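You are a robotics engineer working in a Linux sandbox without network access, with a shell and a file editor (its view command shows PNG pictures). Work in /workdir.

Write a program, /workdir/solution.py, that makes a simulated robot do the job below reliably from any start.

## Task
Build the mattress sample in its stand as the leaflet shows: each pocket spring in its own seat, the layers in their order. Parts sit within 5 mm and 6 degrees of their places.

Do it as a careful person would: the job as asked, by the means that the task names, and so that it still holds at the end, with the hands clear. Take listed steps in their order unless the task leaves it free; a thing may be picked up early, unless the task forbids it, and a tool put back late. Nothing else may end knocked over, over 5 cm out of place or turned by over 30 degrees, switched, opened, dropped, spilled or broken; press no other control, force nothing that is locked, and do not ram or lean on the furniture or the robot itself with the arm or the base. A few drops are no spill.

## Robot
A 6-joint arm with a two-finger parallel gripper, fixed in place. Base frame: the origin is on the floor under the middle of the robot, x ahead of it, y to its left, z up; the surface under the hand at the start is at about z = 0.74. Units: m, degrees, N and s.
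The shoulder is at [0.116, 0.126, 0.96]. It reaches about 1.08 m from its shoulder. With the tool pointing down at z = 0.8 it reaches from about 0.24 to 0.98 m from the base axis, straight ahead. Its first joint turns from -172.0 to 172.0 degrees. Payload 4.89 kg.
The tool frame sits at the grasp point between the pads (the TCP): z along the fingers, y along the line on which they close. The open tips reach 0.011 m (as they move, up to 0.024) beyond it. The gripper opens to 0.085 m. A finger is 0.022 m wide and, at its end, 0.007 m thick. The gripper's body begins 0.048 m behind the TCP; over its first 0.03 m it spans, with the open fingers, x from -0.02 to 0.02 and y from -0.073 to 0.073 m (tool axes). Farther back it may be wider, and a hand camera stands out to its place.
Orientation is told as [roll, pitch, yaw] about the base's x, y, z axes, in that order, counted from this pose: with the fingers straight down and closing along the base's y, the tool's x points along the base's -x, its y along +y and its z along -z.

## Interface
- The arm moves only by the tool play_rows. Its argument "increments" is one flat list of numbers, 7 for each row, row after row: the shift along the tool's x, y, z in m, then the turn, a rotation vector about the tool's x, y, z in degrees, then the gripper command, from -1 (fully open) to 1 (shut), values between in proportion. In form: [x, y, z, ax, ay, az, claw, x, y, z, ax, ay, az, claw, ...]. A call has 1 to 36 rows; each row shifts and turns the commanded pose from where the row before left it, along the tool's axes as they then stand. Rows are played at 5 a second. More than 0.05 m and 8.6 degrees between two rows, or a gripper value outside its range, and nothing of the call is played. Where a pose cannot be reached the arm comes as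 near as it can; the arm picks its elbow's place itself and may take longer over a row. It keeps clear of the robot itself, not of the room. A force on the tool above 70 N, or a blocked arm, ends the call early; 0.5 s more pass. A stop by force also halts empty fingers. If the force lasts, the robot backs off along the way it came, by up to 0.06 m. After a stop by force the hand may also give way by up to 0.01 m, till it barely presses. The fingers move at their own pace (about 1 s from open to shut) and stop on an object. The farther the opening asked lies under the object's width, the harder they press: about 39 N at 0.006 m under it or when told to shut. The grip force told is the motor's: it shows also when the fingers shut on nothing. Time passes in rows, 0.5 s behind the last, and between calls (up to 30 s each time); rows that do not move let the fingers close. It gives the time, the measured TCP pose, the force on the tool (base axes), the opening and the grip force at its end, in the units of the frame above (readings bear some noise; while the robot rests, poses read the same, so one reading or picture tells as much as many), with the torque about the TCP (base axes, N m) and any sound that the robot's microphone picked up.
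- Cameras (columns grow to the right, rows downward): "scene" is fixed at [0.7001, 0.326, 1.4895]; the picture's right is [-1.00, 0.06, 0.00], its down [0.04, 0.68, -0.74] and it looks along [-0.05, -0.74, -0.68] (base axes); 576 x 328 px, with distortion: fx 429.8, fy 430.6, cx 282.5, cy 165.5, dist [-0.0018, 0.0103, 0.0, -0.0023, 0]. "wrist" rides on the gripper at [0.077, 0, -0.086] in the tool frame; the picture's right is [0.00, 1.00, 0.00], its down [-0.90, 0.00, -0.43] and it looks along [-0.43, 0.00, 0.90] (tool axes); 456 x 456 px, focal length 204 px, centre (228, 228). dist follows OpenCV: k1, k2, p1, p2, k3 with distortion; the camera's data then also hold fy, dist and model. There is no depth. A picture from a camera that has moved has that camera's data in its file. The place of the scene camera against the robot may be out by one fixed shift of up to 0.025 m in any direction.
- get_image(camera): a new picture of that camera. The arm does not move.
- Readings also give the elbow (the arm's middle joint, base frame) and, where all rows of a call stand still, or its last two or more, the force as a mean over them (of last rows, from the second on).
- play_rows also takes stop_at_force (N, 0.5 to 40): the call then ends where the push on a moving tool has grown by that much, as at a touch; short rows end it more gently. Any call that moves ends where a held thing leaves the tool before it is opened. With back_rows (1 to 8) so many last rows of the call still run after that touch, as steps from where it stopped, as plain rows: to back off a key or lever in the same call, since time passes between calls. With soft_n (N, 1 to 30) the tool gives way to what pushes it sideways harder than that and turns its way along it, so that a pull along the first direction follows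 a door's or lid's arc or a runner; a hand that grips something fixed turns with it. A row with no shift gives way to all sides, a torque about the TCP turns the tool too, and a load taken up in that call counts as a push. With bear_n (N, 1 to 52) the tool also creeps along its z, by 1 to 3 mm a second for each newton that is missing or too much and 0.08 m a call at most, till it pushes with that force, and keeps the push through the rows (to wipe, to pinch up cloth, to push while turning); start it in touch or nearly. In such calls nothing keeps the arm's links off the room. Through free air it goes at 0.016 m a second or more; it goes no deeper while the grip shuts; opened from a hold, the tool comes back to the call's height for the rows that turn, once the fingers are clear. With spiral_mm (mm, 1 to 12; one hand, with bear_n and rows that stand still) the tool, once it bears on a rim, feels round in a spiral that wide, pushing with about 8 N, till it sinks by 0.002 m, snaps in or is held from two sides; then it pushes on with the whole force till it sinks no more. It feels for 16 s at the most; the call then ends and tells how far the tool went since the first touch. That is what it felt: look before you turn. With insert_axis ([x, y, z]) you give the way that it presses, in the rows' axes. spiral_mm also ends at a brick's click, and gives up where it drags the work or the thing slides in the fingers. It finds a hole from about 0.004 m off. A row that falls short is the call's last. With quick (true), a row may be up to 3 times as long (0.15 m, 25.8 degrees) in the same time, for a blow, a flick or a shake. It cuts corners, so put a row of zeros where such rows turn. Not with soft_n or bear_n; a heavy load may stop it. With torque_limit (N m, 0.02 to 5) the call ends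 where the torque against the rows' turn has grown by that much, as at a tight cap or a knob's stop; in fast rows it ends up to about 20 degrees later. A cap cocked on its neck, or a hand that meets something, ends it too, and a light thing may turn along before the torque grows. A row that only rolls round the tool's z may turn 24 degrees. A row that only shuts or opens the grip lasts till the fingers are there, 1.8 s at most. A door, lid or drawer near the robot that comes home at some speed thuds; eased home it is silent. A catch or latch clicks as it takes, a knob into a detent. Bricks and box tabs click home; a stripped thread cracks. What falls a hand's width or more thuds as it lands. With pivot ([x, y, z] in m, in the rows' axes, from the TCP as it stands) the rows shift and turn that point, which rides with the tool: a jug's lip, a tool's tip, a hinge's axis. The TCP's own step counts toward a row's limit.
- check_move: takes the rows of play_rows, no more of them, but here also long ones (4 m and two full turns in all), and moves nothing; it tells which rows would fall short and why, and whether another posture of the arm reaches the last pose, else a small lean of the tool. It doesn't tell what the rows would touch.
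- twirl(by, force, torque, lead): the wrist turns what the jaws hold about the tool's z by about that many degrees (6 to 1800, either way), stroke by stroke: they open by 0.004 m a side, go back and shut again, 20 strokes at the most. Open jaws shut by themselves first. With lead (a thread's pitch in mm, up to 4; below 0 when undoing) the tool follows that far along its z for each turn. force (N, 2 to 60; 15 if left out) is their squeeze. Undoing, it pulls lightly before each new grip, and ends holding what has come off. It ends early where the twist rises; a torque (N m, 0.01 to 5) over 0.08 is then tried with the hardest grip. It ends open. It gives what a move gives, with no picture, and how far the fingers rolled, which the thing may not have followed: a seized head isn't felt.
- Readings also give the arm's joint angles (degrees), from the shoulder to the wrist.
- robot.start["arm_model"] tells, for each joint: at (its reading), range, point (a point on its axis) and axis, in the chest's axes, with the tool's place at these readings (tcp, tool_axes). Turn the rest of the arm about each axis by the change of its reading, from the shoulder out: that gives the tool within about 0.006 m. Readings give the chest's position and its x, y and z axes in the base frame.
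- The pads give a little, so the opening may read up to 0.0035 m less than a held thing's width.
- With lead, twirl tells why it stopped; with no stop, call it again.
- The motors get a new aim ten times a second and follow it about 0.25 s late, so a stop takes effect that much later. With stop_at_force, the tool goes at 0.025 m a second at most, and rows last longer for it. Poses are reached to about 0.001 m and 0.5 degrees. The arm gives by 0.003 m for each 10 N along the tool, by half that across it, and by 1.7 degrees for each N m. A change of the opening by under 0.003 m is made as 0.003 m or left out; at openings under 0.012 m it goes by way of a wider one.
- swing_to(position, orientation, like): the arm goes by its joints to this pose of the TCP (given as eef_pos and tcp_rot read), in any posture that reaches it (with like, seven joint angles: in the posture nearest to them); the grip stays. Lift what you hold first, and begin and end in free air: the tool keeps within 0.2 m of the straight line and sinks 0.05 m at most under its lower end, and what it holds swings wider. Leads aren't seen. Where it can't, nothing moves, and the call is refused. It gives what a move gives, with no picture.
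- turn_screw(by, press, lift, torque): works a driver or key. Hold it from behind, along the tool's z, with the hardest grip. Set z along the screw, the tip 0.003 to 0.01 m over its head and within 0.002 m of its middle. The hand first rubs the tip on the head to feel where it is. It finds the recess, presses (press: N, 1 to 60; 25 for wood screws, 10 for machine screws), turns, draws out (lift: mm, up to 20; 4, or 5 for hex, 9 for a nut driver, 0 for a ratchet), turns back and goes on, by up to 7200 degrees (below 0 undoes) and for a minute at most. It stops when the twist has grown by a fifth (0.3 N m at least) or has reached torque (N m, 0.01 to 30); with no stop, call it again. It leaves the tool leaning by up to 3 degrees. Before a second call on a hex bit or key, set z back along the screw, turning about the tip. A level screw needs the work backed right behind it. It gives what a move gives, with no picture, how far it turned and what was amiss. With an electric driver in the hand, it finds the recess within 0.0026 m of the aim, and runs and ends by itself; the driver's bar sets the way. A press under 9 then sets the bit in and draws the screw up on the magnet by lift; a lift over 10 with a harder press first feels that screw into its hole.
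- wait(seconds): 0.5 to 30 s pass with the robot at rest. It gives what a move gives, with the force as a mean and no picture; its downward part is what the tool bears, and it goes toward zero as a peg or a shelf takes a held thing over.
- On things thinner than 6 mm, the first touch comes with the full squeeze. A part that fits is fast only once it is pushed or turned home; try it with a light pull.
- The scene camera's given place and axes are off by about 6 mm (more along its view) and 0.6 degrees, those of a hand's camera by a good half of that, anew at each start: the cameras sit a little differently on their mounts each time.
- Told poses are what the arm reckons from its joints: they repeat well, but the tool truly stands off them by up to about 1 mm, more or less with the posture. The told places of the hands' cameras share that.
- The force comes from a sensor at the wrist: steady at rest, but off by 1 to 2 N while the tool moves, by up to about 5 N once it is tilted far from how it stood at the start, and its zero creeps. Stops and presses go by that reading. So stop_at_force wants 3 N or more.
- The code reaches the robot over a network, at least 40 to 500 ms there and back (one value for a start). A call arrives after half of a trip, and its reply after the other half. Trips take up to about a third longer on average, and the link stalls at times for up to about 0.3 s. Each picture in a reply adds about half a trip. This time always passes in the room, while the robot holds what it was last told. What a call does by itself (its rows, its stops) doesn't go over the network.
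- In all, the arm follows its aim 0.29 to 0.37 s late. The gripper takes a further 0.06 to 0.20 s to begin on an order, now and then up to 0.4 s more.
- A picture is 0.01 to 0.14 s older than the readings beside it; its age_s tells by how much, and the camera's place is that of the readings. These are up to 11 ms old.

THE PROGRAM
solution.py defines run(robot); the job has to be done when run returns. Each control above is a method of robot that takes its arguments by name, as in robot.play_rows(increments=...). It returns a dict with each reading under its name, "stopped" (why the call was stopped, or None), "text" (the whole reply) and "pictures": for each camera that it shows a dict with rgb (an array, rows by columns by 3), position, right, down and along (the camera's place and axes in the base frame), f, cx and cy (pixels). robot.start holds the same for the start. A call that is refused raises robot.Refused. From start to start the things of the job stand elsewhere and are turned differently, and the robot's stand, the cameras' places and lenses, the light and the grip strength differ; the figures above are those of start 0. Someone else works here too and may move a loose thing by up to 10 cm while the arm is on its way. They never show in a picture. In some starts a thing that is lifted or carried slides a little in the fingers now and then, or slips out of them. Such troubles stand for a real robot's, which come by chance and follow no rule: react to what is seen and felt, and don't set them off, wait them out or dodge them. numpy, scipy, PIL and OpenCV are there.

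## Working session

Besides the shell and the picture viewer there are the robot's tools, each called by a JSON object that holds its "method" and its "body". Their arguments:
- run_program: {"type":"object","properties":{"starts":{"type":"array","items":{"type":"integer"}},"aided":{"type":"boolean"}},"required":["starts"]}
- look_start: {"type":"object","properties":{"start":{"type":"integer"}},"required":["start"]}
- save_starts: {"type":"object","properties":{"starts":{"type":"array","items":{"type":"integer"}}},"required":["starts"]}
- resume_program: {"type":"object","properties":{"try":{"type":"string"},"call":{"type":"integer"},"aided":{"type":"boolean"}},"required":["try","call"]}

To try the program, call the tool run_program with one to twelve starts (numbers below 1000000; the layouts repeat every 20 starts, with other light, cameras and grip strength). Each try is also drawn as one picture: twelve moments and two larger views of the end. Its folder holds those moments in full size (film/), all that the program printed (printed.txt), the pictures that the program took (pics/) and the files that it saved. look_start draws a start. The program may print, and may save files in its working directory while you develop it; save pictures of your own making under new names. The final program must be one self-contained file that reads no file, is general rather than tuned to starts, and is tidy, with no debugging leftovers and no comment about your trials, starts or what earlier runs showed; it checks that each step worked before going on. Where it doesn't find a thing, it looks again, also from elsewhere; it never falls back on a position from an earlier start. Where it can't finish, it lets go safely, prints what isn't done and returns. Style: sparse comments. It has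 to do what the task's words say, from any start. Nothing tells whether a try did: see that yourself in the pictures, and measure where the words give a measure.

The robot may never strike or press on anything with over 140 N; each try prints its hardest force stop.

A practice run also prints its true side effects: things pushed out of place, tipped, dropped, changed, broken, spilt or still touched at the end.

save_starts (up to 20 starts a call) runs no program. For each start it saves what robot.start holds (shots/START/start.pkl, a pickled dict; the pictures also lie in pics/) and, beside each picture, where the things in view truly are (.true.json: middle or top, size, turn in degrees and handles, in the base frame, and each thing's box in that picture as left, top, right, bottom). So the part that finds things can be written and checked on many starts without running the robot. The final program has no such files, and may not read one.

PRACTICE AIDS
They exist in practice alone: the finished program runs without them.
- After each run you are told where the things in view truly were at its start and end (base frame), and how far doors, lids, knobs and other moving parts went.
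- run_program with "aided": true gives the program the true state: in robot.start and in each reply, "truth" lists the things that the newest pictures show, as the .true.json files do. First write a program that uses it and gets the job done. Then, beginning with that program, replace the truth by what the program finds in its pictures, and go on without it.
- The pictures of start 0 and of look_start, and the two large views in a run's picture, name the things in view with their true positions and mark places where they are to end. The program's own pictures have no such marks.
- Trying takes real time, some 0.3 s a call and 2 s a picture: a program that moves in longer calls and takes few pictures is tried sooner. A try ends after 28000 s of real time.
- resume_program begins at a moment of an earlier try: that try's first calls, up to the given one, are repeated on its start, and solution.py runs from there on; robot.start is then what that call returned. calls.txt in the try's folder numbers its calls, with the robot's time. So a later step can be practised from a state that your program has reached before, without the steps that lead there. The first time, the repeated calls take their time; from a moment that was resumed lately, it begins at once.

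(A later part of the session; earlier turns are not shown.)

View /workdir/pics/w.png

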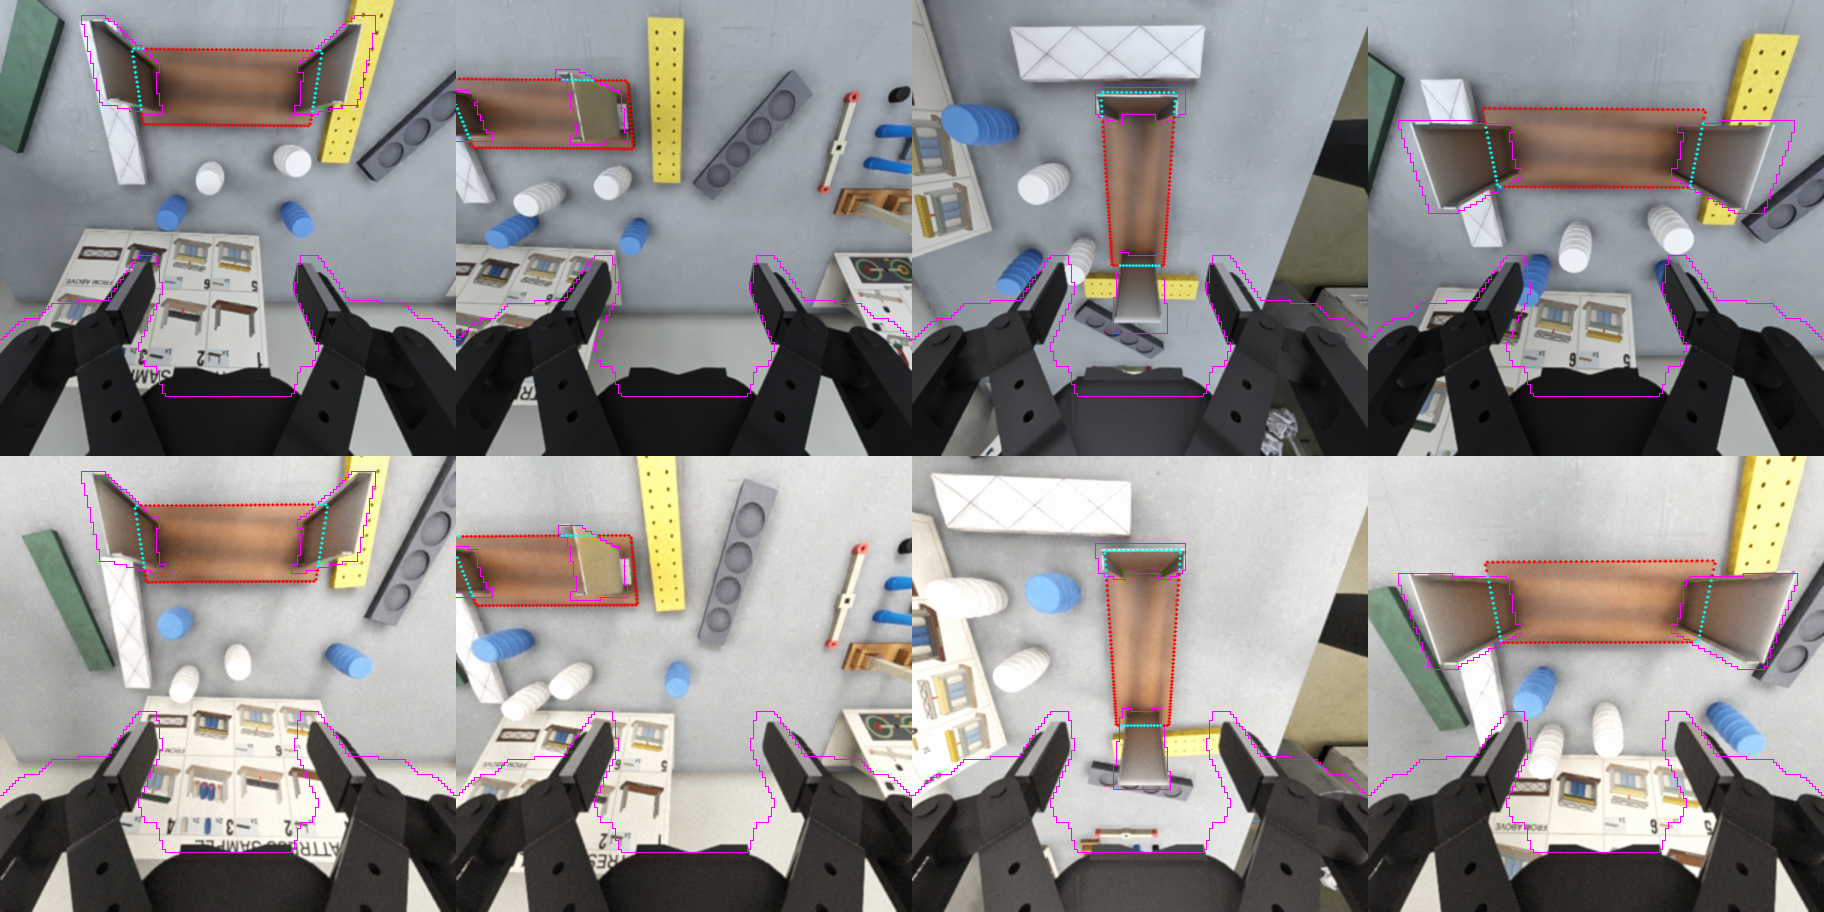

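```bash
cd /workdir && ls -la . src dev runs && cat src/a_shapes.py
```

```text
.:
total 36
drwxr-xr-x  8 agent agent 4096 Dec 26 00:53 .
drwxr-xr-x 22 root  root  4096 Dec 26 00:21 ..
drwxr-xr-x  2 agent agent 4096 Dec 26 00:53 dev
drwxr-xr-x  2 agent agent 4096 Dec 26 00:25 pics
drwxr-xr-x 14 agent agent 4096 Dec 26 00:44 runs
drwxr-xr-x 22 agent agent 4096 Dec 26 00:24 shots
-rw-r--r--  1 agent agent 2431 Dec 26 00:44 solution.py
drwxr-xr-x  2 agent agent 4096 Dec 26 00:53 src
drwxr-xr-x  3 agent agent 4096 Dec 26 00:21 start0

dev:
total 44
drwxr-xr-x 2 agent agent 4096 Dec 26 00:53 .
drwxr-xr-x 8 agent agent 4096 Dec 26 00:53 ..
-rw-r--r-- 1 agent agent 1986 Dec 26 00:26 base0.py
-rw-r--r-- 1 agent agent 1650 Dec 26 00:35 base1.py
-rw-r--r-- 1 agent agent 1584 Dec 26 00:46 kin.py
-rw-r--r-- 1 agent agent 1003 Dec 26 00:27 leaf.py
-rw-r--r-- 1 agent agent 1234 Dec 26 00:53 lib.py
-rw-r--r-- 1 agent agent  836 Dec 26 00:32 mont.py
-rw-r--r-- 1 agent agent 1718 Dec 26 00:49 stats.py
-rw-r--r-- 1 agent agent  955 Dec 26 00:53 t_cal.py
-rw-r--r-- 1 agent agent 1631 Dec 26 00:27 tri.py

runs:
total 56
drwxr-xr-x 14 agent agent 4096 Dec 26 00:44 .
drwxr-xr-x  8 agent agent 4096 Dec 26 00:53 ..
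drwxr-xr-x  4 agent agent 4096 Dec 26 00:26 002_start0
drwxr-xr-x  4 agent agent 4096 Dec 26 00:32 003_start0
drwxr-xr-x  4 agent agent 4096 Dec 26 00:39 004_start14
drwxr-xr-x  4 agent agent 4096 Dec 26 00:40 004_start17
drwxr-xr-x  4 agent agent 4096 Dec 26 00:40 004_start2
drwxr-xr-x  4 agent agent 4096 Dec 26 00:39 004_start3
drwxr-xr-x  4 agent agent 4096 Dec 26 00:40 004_start4
drwxr-xr-x  4 agent agent 4096 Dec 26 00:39 004_start6
drwxr-xr-x  4 agent agent 4096 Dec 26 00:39 004_start7
drwxr-xr-x  4 agent agent 4096 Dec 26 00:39 004_start9
drwxr-xr-x  4 agent agent 4096 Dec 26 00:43 005_start14
drwxr-xr-x  4 agent agent 4096 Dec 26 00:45 006_start9

src:
total 32
drwxr-xr-x 2 agent agent  4096 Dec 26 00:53 .
drwxr-xr-x 8 agent agent  4096 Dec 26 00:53 ..
-rw-r--r-- 1 agent agent 10435 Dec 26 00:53 a_shapes.py
-rw-r--r-- 1 agent agent 10065 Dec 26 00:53 b_vision.py
"""Builds the mattress sample: base foam, four pocket springs, felt, latex, quilted top.

Poses are 4x4 matrices in the base frame. Things are found by colour, measured by
fitting their outlines to wrist pictures, and moved along collision-checked paths.
"""
from itertools import product

import cv2
import numpy as np
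from scipy.spatial.transform import Rotation

TABLE = 0.74
BOARD = 0.022
RIM = 0.187
SEATS = (-0.081, -0.027, 0.027, 0.081)
SEAT_DEPTH = 0.006
OPEN = 0.085
DOWN = np.diag([-1.0, 1.0, -1.0, 1.0])
STEP, HOLE, SEAM = range(3)


# ---------------------------------------------------------------- geometry

def pose(xyz=(0, 0, 0), yaw=0.0, pitch=0.0, roll=0.0):
    T = np.eye(4)
    T[:3, :3] = Rotation.from_euler("xyz", [roll, pitch, yaw], degrees=True).as_matrix()
    T[:3, 3] = xyz
    return T


def inverse(T):
    return np.linalg.inv(T)


def apply(T, points):
    return points @ np.swapaxes(T[..., :3, :3], -1, -2) + T[..., None, :3, 3]


def shifted(T, by):
    T = T.copy()
    T[..., :3, 3] += by
    return T


def from_twist(twist):
    T = np.eye(4)
    T[:3, :3] = Rotation.from_rotvec(twist[3:]).as_matrix()
    T[:3, 3] = twist[:3]
    return T


def to_twist(T):
    return np.r_[T[:3, 3], Rotation.from_matrix(T[:3, :3]).as_rotvec()]


def unit(v):
    return v / np.maximum(np.linalg.norm(v, axis=-1, keepdims=True), 1e-9)


def wrap(angle):
    return (angle + 180) % 360 - 180


def heading(T):
    return np.degrees(np.arctan2(T[1, 0], T[0, 0]))


def tilt(T):
    return np.degrees(np.arccos(np.clip(T[2, 2], -1, 1)))


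def apart(A, B):
    return np.linalg.norm(A[:3, 3] - B[:3, 3])


def grid(*axes):
    return np.stack(np.meshgrid(*axes, indexing="ij"), -1).reshape(-1, len(axes))


def ring(radius, z, count, x=0.0, y=0.0):
    a = np.arange(count) * 2 * np.pi / count
    return np.c_[x + radius * np.cos(a), y + radius * np.sin(a), np.full(count, z)]


def ramp(v, low, high):
    return np.clip((v - low) / (high - low), 0, 1)


class Solid:
    """A box whose upright edges may be rounded."""

    def __init__(self, T, half, rounding=0.0):
        self.T, self.half, self.rounding = T, np.asarray(half, float), rounding

    @classmethod
    def between(cls, a, b, rounding=0.0):
        a, b = np.array(a), np.array(b)
        return cls(pose((a + b) / 2), np.abs(b - a) / 2, rounding)

    def moved(self, T):
        return Solid(T @ self.T, self.half, self.rounding)

    def distance(self, points):
        q = np.abs((points - self.T[:3, 3]) @ self.T[:3, :3]) - self.half
        x, y, z = q[..., 0] + self.rounding, q[..., 1] + self.rounding, q[..., 2]
        plan = np.hypot(np.maximum(x, 0), np.maximum(y, 0)) + np.minimum(np.maximum(x, y), 0) - self.rounding
        return np.hypot(np.maximum(plan, 0), np.maximum(z, 0)) + np.minimum(np.maximum(plan, z), 0)

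    def depth(self, eye, rays):
        """Where rays from the eye enter the solid; infinite where they miss."""
        origin = (eye - self.T[:3, 3]) @ self.T[:3, :3]
        along = rays @ self.T[:3, :3] + 1e-9
        half = self.half - [0.1 * self.rounding, 0.1 * self.rounding, 0]
        a, b = (-half - origin) / along, (half - origin) / along
        enter, leave = np.minimum(a, b).max(-1), np.maximum(a, b).min(-1)
        return np.where((enter < leave) & (leave > 0), enter, np.inf)

    def surface(self, step):
        axes = [np.linspace(-h, h, max(2, int(np.ceil(2 * h / step)) + 1)) for h in self.half]
        points = grid(*axes)
        points = points[(np.abs(points) > self.half - 1e-6).any(1)]
        if self.rounding:
            core = self.half[:2] - self.rounding
            centre = np.clip(points[:, :2], -core, core)
            out = points[:, :2] - centre
            points[:, :2] = centre + unit(out) * np.minimum(np.linalg.norm(out, axis=1), self.rounding)[:, None]
        return apply(self.T, points)


# ---------------------------------------------------------------- shapes

def edge(a, b, faces, kind=STEP, step=0.007):
    """Samples of a straight edge: point, tangent, the two face normals, kind."""
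    a, b = np.array(a, float), np.array(b, float)
    count = max(2, round(np.linalg.norm(b - a) / step))
    points = a + (np.arange(count)[:, None] + 0.5) / count * (b - a)
    return np.c_[points, np.tile(np.r_[unit(b - a), faces[0], faces[1], kind], (count, 1))]


def box_edges(half, centre=(0, 0, 0)):
    axes, rows = np.eye(3), []
    for k, s, t in product(range(3), (-1, 1), (-1, 1)):
        u, v = s * axes[(k + 1) % 3], t * axes[(k + 2) % 3]
        rows.append(edge(centre + (u + v - axes[k]) * half, centre + (u + v + axes[k]) * half, (u, v)))
    return np.vstack(rows)


def hole(x, y, z, radius, count):
    out = ring(1.0, 0.0, count)
    return np.c_[out * radius + [x, y, z], np.cross([0, 0, 1], out), np.tile([0, 0, 1, 0, 0, 1, HOLE], (count, 1))]


class Faceted:
    def __init__(self, edges, solids):
        self.edges, self.solids = edges, solids

    def outline(self, view, T):
        """Visible edge samples in the shape's frame: points, tangents, kinds."""
        e = self.edges
        sight = unit(apply(inverse(T), view.eye[None]) - e[:, :3])
        seen = np.maximum((sight * e[:, 6:9]).sum(1), (sight * e[:, 9:12]).sum(1)) > 0.05
        return e[seen, :3], e[seen, 3:6], e[seen, 12].astype(int)


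class Layer(Faceted):
    round = False
    width = 0.056

    def __init__(self, name, colour, height, marks=(), puff=0.0, one_sided=False):
        self.name, self.colour, self.height, self.one_sided = name, colour, height, one_sided
        half = np.array([0.128, self.width / 2, height / 2])
        edges = box_edges(half - [0, 0, puff / 2], np.array([0, 0, -puff / 2]))
        super().__init__(np.vstack([edges, *marks]), [Solid(pose(), half)])
        self.hull = self.solids[0].surface(0.02)
        self.inside = grid(np.linspace(-0.118, 0.118, 9), (-0.019, 0.019), (height / 2 - 0.004,))
        self.around = np.r_[grid(np.linspace(-0.11, 0.11, 5), (-0.043, 0.043), (0,)), grid((-0.143, 0.143), (-0.015, 0.015), (0,))]


class Spring:
    round = True
    one_sided = False
    width = 0.051
    height = 0.1

    def __init__(self, colour):
        self.name, self.colour = colour + " spring", colour
        self.solids = [Solid(pose(), (0.0255, 0.0255, 0.05), 0.0255)]
        levels = np.linspace(-0.0485, 0.0485, 9)
        profile = [(0.0251 - 0.0042 * (z / 0.05) ** 2, z) for z in levels] + [(0.0195, -0.05), (0.0195, 0.05)]
        self.skin = np.vstack([ring(r, z, 48) for r, z in profile])
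        self.hull = self.skin[::4]
        self.inside = np.vstack([ring(0.014, z, 4) for z in (-0.038, -0.012, 0.015)] + [ring(0.014, 0.045, 6)])
        self.around = np.vstack([ring(0.036, z, 7) for z in (-0.02, 0.045)])

    def outline(self, view, T):
        """The silhouette, sampled evenly in the picture."""
        uv = view.project(apply(T, self.skin))[0].astype(np.float32)
        order = cv2.convexHull(uv, returnPoints=False)[:, 0]
        order = np.r_[order, order[0]]
        run = np.r_[0, np.cumsum(np.linalg.norm(np.diff(uv[order], axis=0), axis=1))]
        at = np.linspace(0, run[-1], 64, endpoint=False)
        points = np.stack([np.interp(at, run, c) for c in self.skin[order].T], 1)
        return points, unit(np.roll(points, -1, 0) - np.roll(points, 1, 0)), np.full(len(points), STEP)


def stand_shape():
    half = np.array([0.155, 0.055, BOARD / 2])
    edges = [box_edges(half, np.array([0, 0, BOARD / 2]))]
    edges[0] = edges[0][edges[0][:, 2] > BOARD - 1e-6]
    solids = [Solid(pose((0, 0, BOARD / 2)), half)]
    for s in (-1, 1):
        solids.append(Solid.between((s * 0.1305, -0.033, BOARD), (s * 0.1335, 0.033, RIM)))
        solids.append(Solid.between((s * 0.1335, -0.033, RIM - 0.008), (s * 0.136, 0.033, RIM)))
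        solids += [Solid.between((s * 0.121, t * 0.03, BOARD), (s * 0.133, t * 0.033, RIM)) for t in (-1, 1)]
    shape = Faceted(np.vstack(edges), solids)
    shape.colour = "wood"
    shape.inside = np.r_[grid(np.linspace(-0.14, 0.14, 9), (-0.043, 0.043), (BOARD,)), grid((-0.06, 0, 0.06), (0,), (BOARD,))]
    shape.around = np.r_[grid(np.linspace(-0.13, 0.13, 5), (-0.08, 0.08), (BOARD,)), grid((-0.18, 0.18), (-0.03, 0.03), (BOARD,))]
    return shape


def leaflet_shape():
    """The sheet leans back from the middle of its lower edge, the origin."""
    length, lean = 0.297, pose(roll=-28)
    front = lean[:3, :3] @ [0, -1, 0]
    corners = apply(lean, np.array([[-0.21, 0, 0], [0.21, 0, 0], [0.21, 0, length], [-0.21, 0, length]]))
    edges = [edge(corners[i - 1], corners[i], (front, front), step=0.015) for i in range(4)]
    return Faceted(np.vstack(edges), [Solid.between((-0.21, 0, 0), (0.21, 0.09, length)).moved(lean)])


UP = ([0, 0, 1], [0, 0, 1])
FOAM = Layer("base foam", "slate", 0.024, [hole(x, 0, 0.012, 0.0237, 16) for x in SEATS], one_sided=True)
FELT = Layer("felt pad", "green", 0.016)
LATEX = Layer("latex layer", "yellow", 0.024)
QUILT = Layer("quilted top", "white", 0.026, puff=0.003, one_sided=True, marks=[
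    edge((x - 0.036, -s * 0.0236, 0.01), (x + 0.036, s * 0.0236, 0.01), UP, SEAM, 0.012)
    for x in (-0.0853, 0, 0.0853) for s in (-1, 1)])
BLUE, WHITE = Spring("blue"), Spring("white")
STAND, LEAFLET = stand_shape(), leaflet_shape()


def hand_solids(opening):
    """The gripper, its camera and the last arm link in the tool frame."""
    y = opening / 2
    out = 0.0572 * np.cos(np.arcsin((y - 0.005) / 0.0572)) - 0.0432
    knuckle = max(0.0665, 0.0305 + y)
    solids = [Solid.between((-0.02, -0.036, -0.08), (0.02, 0.036, -0.06)),
              Solid.between((-0.039, -0.039, -0.29), (0.039, 0.039, -0.078), 0.039),
              Solid.between((-0.055, -0.019, -0.112), (-0.03, 0.019, -0.077)),
              Solid.between((0.035, -0.008, -0.128), (0.08, 0.008, -0.102)),
              Solid.between((0.066, -0.015, -0.118), (0.101, 0.015, -0.087))]
    for s in (-1, 1):
        solids += [Solid.between((-0.011, s * y, -0.028 + out), (0.011, s * (y + 0.0075), 0.011 + out)),
                   Solid.between((-0.014, s * (y + 0.001), -0.04 + out), (0.014, s * (y + 0.016), -0.025 + out)),
                   Solid.between((-0.02, s * (y - 0.004), -0.06), (0.02, s * (y + 0.02), -0.031 + out)),
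                   Solid.between((-0.014, s * y, -0.06), (0.014, s * (y + 0.031), -0.033 + out)),
                   Solid.between((-0.02, s * 0.02, -0.095), (0.02, s * knuckle, -0.053))]
    return solids
```

```bash
cd /workdir && cat src/b_vision.py && cat dev/lib.py dev/t_cal.py dev/mont.py dev/base1.py dev/kin.py; nproc; free -g
```

```text
# ---------------------------------------------------------------- vision

class View:
    COARSE = 3

    def __init__(self, picture, tool=None, opening=OPEN, mount=None):
        self.rgb = cv2.GaussianBlur(np.asarray(picture["rgb"], np.float32), (0, 0), 0.6)
        self.told = pose(picture["position"])
        axes = np.c_[picture["right"], picture["down"], picture["along"]]
        self.told[:3, :3] = Rotation.from_matrix(axes).as_matrix()
        self.focal = np.array([picture["f"], picture.get("fy", picture["f"])])
        self.centre = np.array([picture["cx"], picture["cy"]]) - 0.5
        self.size = np.array(self.rgb.shape[1::-1])
        self.radial = picture.get("dist", (0, 0))[:2]
        self.tool = tool
        self.hand = [] if tool is None else [s.moved(tool) for s in hand_solids(opening)]
        self.grey = np.median(self.rgb.reshape(-1, 3), 0)
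        self.set_mount(np.eye(4) if mount is None else mount)
        self.hide([])

    def set_mount(self, mount):
        self.camera = self.told @ mount
        self.eye = self.camera[:3, 3]

    def project(self, points):
        q = (points - self.eye) @ self.camera[:3, :3]
        xy = q[..., :2] / np.maximum(q[..., 2:], 0.01)
        if any(self.radial):
            r2 = np.minimum((xy ** 2).sum(-1, keepdims=True), 1)
            xy = xy * (1 + self.radial[0] * r2 + self.radial[1] * r2 ** 2)
        return xy * self.focal + self.centre, q[..., 2]

    def hide(self, solids):
        """Notes how far the camera sees before the hand or these solids block it."""
        u, v = np.meshgrid(*[np.arange(0, n, self.COARSE) + 1.0 for n in self.size])
        rays = np.dstack([(np.dstack([u, v]) - self.centre) / self.focal, np.ones_like(u)]) @ self.camera[:3, :3].T
        reach = np.full(u.shape, np.inf)
        for solid in self.hand + solids:
            if solid.distance(self.eye) > 0.012:
                reach = np.minimum(reach, solid.depth(self.eye, rays))
        self.reach = cv2.erode(np.minimum(reach, 9).astype(np.float32), np.ones((3, 3), np.uint8))

    def sight(self, points):
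        """The pixels of points, and whether each is in the open."""
        uv, depth = self.project(points)
        pixel = np.clip(np.rint(uv), 0, self.size - 1).astype(int)
        u, v = pixel[..., 0], pixel[..., 1]
        framed = ((uv > 3) & (uv < self.size - 4)).all(-1) & (depth > 0.02)
        return u, v, framed & (depth < self.reach[v // self.COARSE, u // self.COARSE] + 0.012)

    def balance(self, table_points):
        u, v, seen = self.sight(table_points)
        if seen.sum() > 20:
            self.grey = np.median(self.rgb[v[seen], u[seen]], 0)

    def likeness(self, colour):
        """How well each pixel, taken against the table's grey, fits the colour."""
        rgb = np.log((cv2.GaussianBlur(self.rgb, (0, 0), 1.0) + 4) / (self.grey + 4))
        light, red, blue = rgb.mean(2), rgb[..., 0] - rgb[..., 1], rgb[..., 2] - rgb[..., 1]
        if colour == "blue":
            return ramp(blue - red, 0.25, 0.42)
        if colour == "green":
            return ramp(-red, 0.06, 0.14) * ramp(-blue, 0.02, 0.09)
        if colour == "yellow":
            return ramp(-blue - 2 * np.maximum(red, 0), 0.12, 0.28) * ramp(light, -0.9, -0.6) * ramp(red, -0.12, -0.06)
        if colour == "wood":
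            return ramp(red, 0.08, 0.18) * ramp(red - blue, 0.2, 0.4) * ramp(red + 0.4 * blue, -0.05, 0.05)
        if colour == "slate":
            return ramp(-light, 0.12, 0.3) * ramp(blue, -0.01, 0.05) * ramp(red - blue, -0.35, -0.25)
        bright = min(0.3, 0.9 * np.log(255 / self.grey.mean()))
        return ramp(light, 0.05 * bright, bright) * ramp(-np.hypot(red, blue), -0.16, -0.08)

    def find_edges(self, points, tangents, kinds, span):
        """Offsets across an outline to the edges that the picture shows, with their strength."""
        uv = self.project(points)[0]
        along = unit(self.project(points + 0.0005 * tangents)[0] - uv)
        across = np.c_[-along[:, 1], along[:, 0]]
        steps = np.arange(-span - 1.5, span + 1.6, 0.5)
        line = uv[:, None] + steps[:, None] * across[:, None]
        profile = sum(cv2.remap(self.rgb, (line + k * along[:, None]).astype(np.float32), None, cv2.INTER_LINEAR,
                                borderMode=cv2.BORDER_REPLICATE) for k in (-1.5, 0, 1.5)) / 3
        level = profile.mean((1, 2))[:, None] + 40
        slope = profile[:, 3:-1] - profile[:, 1:-3]
        grey = profile.mean(2)
        responses = (np.sqrt((slope ** 2).mean(2)), slope.mean(2), (grey[:, 4:] + grey[:, :-4]) / 2 - grey[:, 2:-2])
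        response = np.maximum(np.choose(kinds[:, None], responses), 0) / level
        left, mid, right = response[:, :-2], response[:, 1:-1], response[:, 2:]
        strength = ramp(mid, 0.005, 1) ** 0.5 * ((mid >= left) & (mid > right))
        offsets = steps[3:-3] + 0.25 * (left - right) / np.minimum(left - 2 * mid + right, -1e-9)
        best = np.arange(len(uv)), (strength * np.exp(-(steps[3:-3] / span) ** 2)).argmax(1)
        return across, np.clip(offsets[best], -span, span), ramp(mid[best], 0.008, 0.035) * (strength[best] > 0)


def edge_terms(shape, T, view, span):
    """Per outline sample: offset in pixels, weight, and derivatives by the shape's and the camera's pose."""
    local, tangents, kinds = shape.outline(view, T)
    seen = view.sight(apply(T, local))[2]
    if seen.sum() < 4:
        return np.zeros(0), np.zeros(0), np.zeros((0, 12)), len(local)
    local, points = local[seen], apply(T, local[seen])
    across, offset, weight = view.find_edges(points, tangents[seen] @ T[:3, :3].T, kinds[seen], span)
    q = (points - view.eye) @ view.camera[:3, :3]
    g = np.c_[across * view.focal, -(across * view.focal * q[:, :2]).sum(1) / q[:, 2]] / q[:, 2:]
    own = g @ view.camera[:3, :3].T @ T[:3, :3]
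    return offset, weight, np.c_[own, np.cross(local, own), -g, -np.cross(q, g)], len(seen)


def robust_step(offset, weight, J, prior, drift, scale):
    step = np.zeros(len(prior))
    for _ in range(4):
        w = weight / (1 + ((offset - J @ step) / scale) ** 2) ** 2
        step = np.linalg.solve((J.T * w) @ J + np.diag(prior), J.T @ (w * offset) - prior * drift)
    return step


def prior_of(spread):
    return 1 / np.r_[spread[:3], np.radians(spread[3:])] ** 2


def fit(shape, guess, views, spread, spans=(6, 4, 3, 2, 2)):
    """Refines a pose. spread: how far it may be off along (m) and about (degrees) its own axes."""
    T = guess
    for span in spans:
        offset, weight, J = (np.concatenate(c) for c in list(zip(*[edge_terms(shape, T, v, span) for v in views]))[:3])
        step = robust_step(offset, weight, J[:, :6], prior_of(spread), to_twist(inverse(guess) @ T), 0.3 + 0.5 * span)
        T = T @ from_twist(step)
    return T


def support(shape, T, views):
    """The share of the visible outline that lies on edges; low where little of it shows."""
    terms = [edge_terms(shape, T, v, 2) for v in views]
    agree = sum((w * np.exp(-(d / 1.2) ** 2)).sum() for d, w, _, _ in terms)
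    return agree / max(sum(len(t[0]) for t in terms), 0.35 * max(t[3] for t in terms), 1)


def calibrate(T, views):
    """Fits the stand and the wrist camera's seat on its mount together."""
    mount = np.eye(4)
    prior = np.r_[prior_of((0.05, 0.05, 0.0003, 0.02, 0.02, 10)), prior_of((0.003, 0.003, 0.003, 0.3, 0.3, 0.3))]
    guess = T
    for span in (8, 6, 4, 3, 2, 2, 2):
        offset, weight, J = (np.concatenate(c) for c in list(zip(*[edge_terms(STAND, T, v, span) for v in views]))[:3])
        drift = np.r_[to_twist(inverse(guess) @ T), to_twist(mount)]
        step = robust_step(offset, weight, J, prior, drift, 0.3 + 0.5 * span)
        T, mount = T @ from_twist(step[:6]), mount @ from_twist(step[6:])
        for view in views:
            view.set_mount(mount)
    return T, mount


def coloured(points, views, maps):
    """Mean likeness of each row of points over the views that show them, and how many do."""
    total = count = 0
    for view, likeness in zip(views, maps):
        u, v, seen = view.sight(points)
        total, count = total + (likeness[v, u] * seen).sum(-1), count + seen.sum(-1)
    return total / np.maximum(count, 1), count / points.shape[-2]


def propose(shape, views, centres, turns, count):
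    """The poses, out of all centres and turns, that the colours fit best."""
    maps = [v.likeness(shape.colour) for v in views]
    core = shape.inside.mean(0) + np.r_[np.zeros((1, 3)), ring(0.012, 0, 4)]
    share, shown = coloured(centres[:, None] + core, views, maps)
    centres = centres[(share > 0.55) & (shown > 0.5)]
    centres = centres[np.random.default_rng(0).permutation(len(centres))[:150000 // len(turns)]]
    poses = np.repeat(turns[None], len(centres), 0)
    poses[..., :3, 3] = centres[:, None]
    poses = poses.reshape(-1, 4, 4)
    poses = poses[np.argsort(-coloured(apply(poses, shape.inside[::3]), views, maps)[0], kind="stable")[:20000]]
    share, shown = coloured(apply(poses, shape.inside), views, maps)
    merit = (share - 0.6 * coloured(apply(poses, shape.around), views, maps)[0]) * np.minimum(shown / 0.7, 1)
    marks = apply(poses, shape.inside[[0, -1]])
    chosen = []
    while len(chosen) < count and len(merit) and merit.max() > 0.2:
        i = merit.argmax()
        chosen.append(poses[i])
        merit[np.linalg.norm(marks - marks[i], axis=2).max(1) < 0.016] = 0
    return chosen, maps


def rate(shape, T, views, maps):
    return support(shape, T, views) * ramp(coloured(apply(T, shape.inside), views, maps)[0], 0.15, 0.6)


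def search(shape, views, centres, turns, spread, count=12):
    """Ratings and poses of what the views show of this shape, best first."""
    guesses, maps = propose(shape, views, centres, turns, count)
    fitted = [fit(shape, T, views, spread) for T in guesses]
    found = []
    for rating, T in sorted(((rate(shape, T, views, maps), T) for T in fitted), key=lambda c: -c[0]):
        if all(apart(T, other) > 0.035 for _, other in found):
            found.append((rating, T))
    return found
import glob,pickle,json,sys,time
exec(''.join(open(f).read() for f in sorted(glob.glob('/workdir/src/[a-y]_*.py'))))
sys.path.insert(0,'/workdir')
from dev.mont import mont
np.set_printoptions(precision=2,suppress=True,linewidth=200)
def tool_of(l): return pose(l['p'],l['rot'][2],l['rot'][1],l['rot'][0])@DOWN
def view_of(l,mount=None): return View(l['pic'],tool_of(l) if l['cam']=='wrist' else None,l['width'],mount if l['cam']=='wrist' else None)
def draw(v,items=(),f=1,mask=True):
    im=np.clip(v.rgb[:,:,::-1],0,255).astype('u1').copy()
    if mask:
        m=cv2.resize((v.reach<8).astype('u1'),None,fx=3,fy=3,interpolation=cv2.INTER_NEAREST)[:im.shape[0],:im.shape[1]]
        im[cv2.morphologyEx(m,cv2.MORPH_GRADIENT,np.ones((2,2),'u1'))>0]=(255,0,255)
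    im=cv2.resize(im,None,fx=f,fy=f,interpolation=cv2.INTER_CUBIC)
    for s,T in items:
        p=apply(T,s.outline(v,T)[0]);uv=v.project(p)[0];seen=v.sight(p)[2]
        for q,o in zip(uv,seen):
            if np.abs(q).max()<2000: cv2.circle(im,tuple(int(x) for x in np.rint(((q+.5)*f-.5)*16)),14,(0,0,255) if o else (255,255,0),-1,cv2.LINE_AA,4)
    return im
def true_pose(t):
    c=list(t['centre'])
    if 'stand' in t['name']:c[2]=.74
    return pose(c,t['yaw'])
from dev.lib import *
ims=[]
for s in (2,3,4,6,7,17):
    L=pickle.load(open(f'runs/004_start{s}/log.pkl','rb'))[:6]
    S=true_pose([t for t in L[4]['truth'] if 'stand' in t['name']][0])
    for mode in (0,1):
        V=[view_of(l) for l in L]
        for v in V:
            if mode:
                v.told=v.tool@pose((.077,0,-.086))@pose(pitch=-25.5)@pose(yaw=90);v.set_mount(np.eye(4))
            v.hide([x.moved(S) for x in STAND.solids[1:]])
        T,M=calibrate(S,V)
        d=to_twist(inverse(S)@T);m=to_twist(M)
        r=[edge_terms(STAND,T,v,2) for v in V]
        per=np.array([to_twist(inverse(T)@fit(STAND,T,[v],(.01,.01,.0001,.01,.01,3)))[:2]*1000 for v in V])
        print(s,mode,d[:3]*1000,np.degrees(d[5]).round(2),'mount',m[:3]*1000,np.degrees(m[3:]),'rms',np.array([np.median(abs(x[0])) for x in r]),'per',per.std(0), round(support(STAND,T,V),2))
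    if s in(3,7): ims+=[draw(v,[(STAND,T)]) for v in V[1:5]]
mont(ims,'pics/w.png')
import pickle,cv2,numpy as np,sys
def mont(ims,out,cols=4,tags=None):
    ims=[np.ascontiguousarray(i) for i in ims]
    H=max(i.shape[0] for i in ims);W=max(i.shape[1] for i in ims)
    o=[]
    for k,i in enumerate(ims):
        b=np.zeros((H,W,3),np.uint8);b[:i.shape[0],:i.shape[1]]=i
        if tags: cv2.putText(b,str(tags[k]),(4,H-8),0,0.55,(0,255,255),1,cv2.LINE_AA)
        o.append(b)
    while len(o)%cols:o.append(o[0]*0)
    cv2.imwrite(out,np.vstack([np.hstack(o[r:r+cols]) for r in range(0,len(o),cols)]))
if __name__=='__main__':
    L=pickle.load(open(sys.argv[1]+'/log.pkl','rb'))
    if len(sys.argv)==2: print([(i,l.get('tag')) for i,l in enumerate(L)]);sys.exit()
    idx=[int(x) for x in sys.argv[2:]]
    mont([L[i]['pic']['rgb'][:,:,::-1] for i in idx],'pics/w.png',tags=[f"{i} {L[i].get('tag')}" for i in idx])
import numpy as np, pickle, time
from scipy.spatial.transform import Rotation as Rot
R0 = np.diag([-1.0, 1.0, -1.0])
def rot_of(rpy): return Rot.from_euler('xyz', rpy, degrees=True).as_matrix() @ R0
def Rz(a): return Rot.from_euler('z', a, degrees=True).as_matrix()
def down(yaw, tilt=0): return Rz(yaw) @ Rot.from_euler('y', tilt, degrees=True).as_matrix() @ R0
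class A:
    def __init__(s, robot):
        s.r = robot; s.last = robot.start; s.g = -1; s.log = []
        s.sync()
    def sync(s):
        s.p = np.array(s.last['eef_pos']); s.R = rot_of(s.last['tcp_rot'])
    def go(s, p, R=None, g=None, step=0.04, turn=8, hold=0, **kw):
        R = s.R if R is None else R; p = np.array(p, float)
        if g is not None: s.g = g
        rv = Rot.from_matrix(s.R.T @ R).as_rotvec(degrees=True)
        n = max(1, int(np.ceil(max(np.linalg.norm(p - s.p) / step, np.linalg.norm(rv) / turn))))
        rows = []; Rc = s.R.copy(); d = (p - s.p) / n
        for i in range(n):
            rows.append(list(Rc.T @ d) + list(rv / n) + [s.g]); Rc = Rc @ Rot.from_rotvec(rv / n, degrees=True).as_matrix()
        rows += [[0] * 6 + [s.g]] * hold
        for i in range(0, len(rows), 36):
            s.last = s.r.play_rows(increments=[float(v) for r in rows[i:i + 36] for v in r], **kw)
            if s.last['stopped']: break
        s.p, s.R = p, R
        L = s.last
        if L['stopped']: s.sync()
        return L
    def snap(s, cam='wrist'):
        r = s.r.get_image(camera=cam)
        s.log.append(dict(cam=cam, pic=r['pictures'][cam], p=s.last['eef_pos'], rot=s.last['tcp_rot'], width=s.last['width'], truth=r.get('truth')))
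        return r
import numpy as np,pickle,re
from scipy.spatial.transform import Rotation as Rot
st=pickle.load(open('/workdir/shots/9/start.pkl','rb'));M=st['arm_model']
at=np.array(M['at']);pt=np.array(M['point'])+st['chest position'];ax=np.array(M['axis'])
tcp=np.array(M['tcp'])+st['chest position'];TR=np.array(M['tool_axes']).T
def fk(q):
    R=np.eye(3);t=np.zeros(3);P=[];A=[]
    for i in range(7):
        P.append(R@pt[i]+t);A.append(R@ax[i])
        Q=Rot.from_rotvec(ax[i]*np.radians(q[i]-at[i])).as_matrix()
        t=t+R@(pt[i]-Q@pt[i]);R=R@Q
    return R@tcp+t,R@TR,np.array(P),np.array(A)
def ik(p,R,q):
    q=np.array(q,float)
    for it in range(100):
        x,Q,P,A=fk(q);e=np.r_[p-x,Rot.from_matrix(R@Q.T).as_rotvec()]
        if np.abs(e).max()<1e-5:return q
        J=np.vstack([np.cross(A,x-P).T,A.T]);d=np.degrees(J.T@np.linalg.solve(J@J.T+1e-4*np.eye(6),e));q+=d*min(1,15/np.abs(d).max())
if __name__=='__main__':
    print(np.round(fk(np.zeros(7))[2],4),fk(np.zeros(7))[0].round(4),fk(np.zeros(7))[1].round(2),fk(np.zeros(7))[3].round(2))
    res,last=pickle.load(open('/workdir/runs/006_start9/res.pkl','rb'))
    z0=None
    for w,t in res:
        z=w[0][0][2];y=w[0][0][1]
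        if z!=z0:print('\nz',z,end=': ');z0=z
        m=re.search(r'row (\d): (.*?); short by ([\d.]+)',t)
        if not m:print('free',end=' ');continue
        if m[1]=='1':print('-',end=' ');continue
        x=-0.55+float(m[3]);q=ik(np.array([x,y,z]),w[0][1],last['joint angles'])
        print('%.2f%s(%d,%d)'%(x,'' if 'body' in m[2] else 'R',*(q[:2] if q is not None else (0,0))),end=' ')
2
               total        used        free      shared  buff/cache   available
Mem:               3           0           3           0           0           3
Swap:              0           0           0
```

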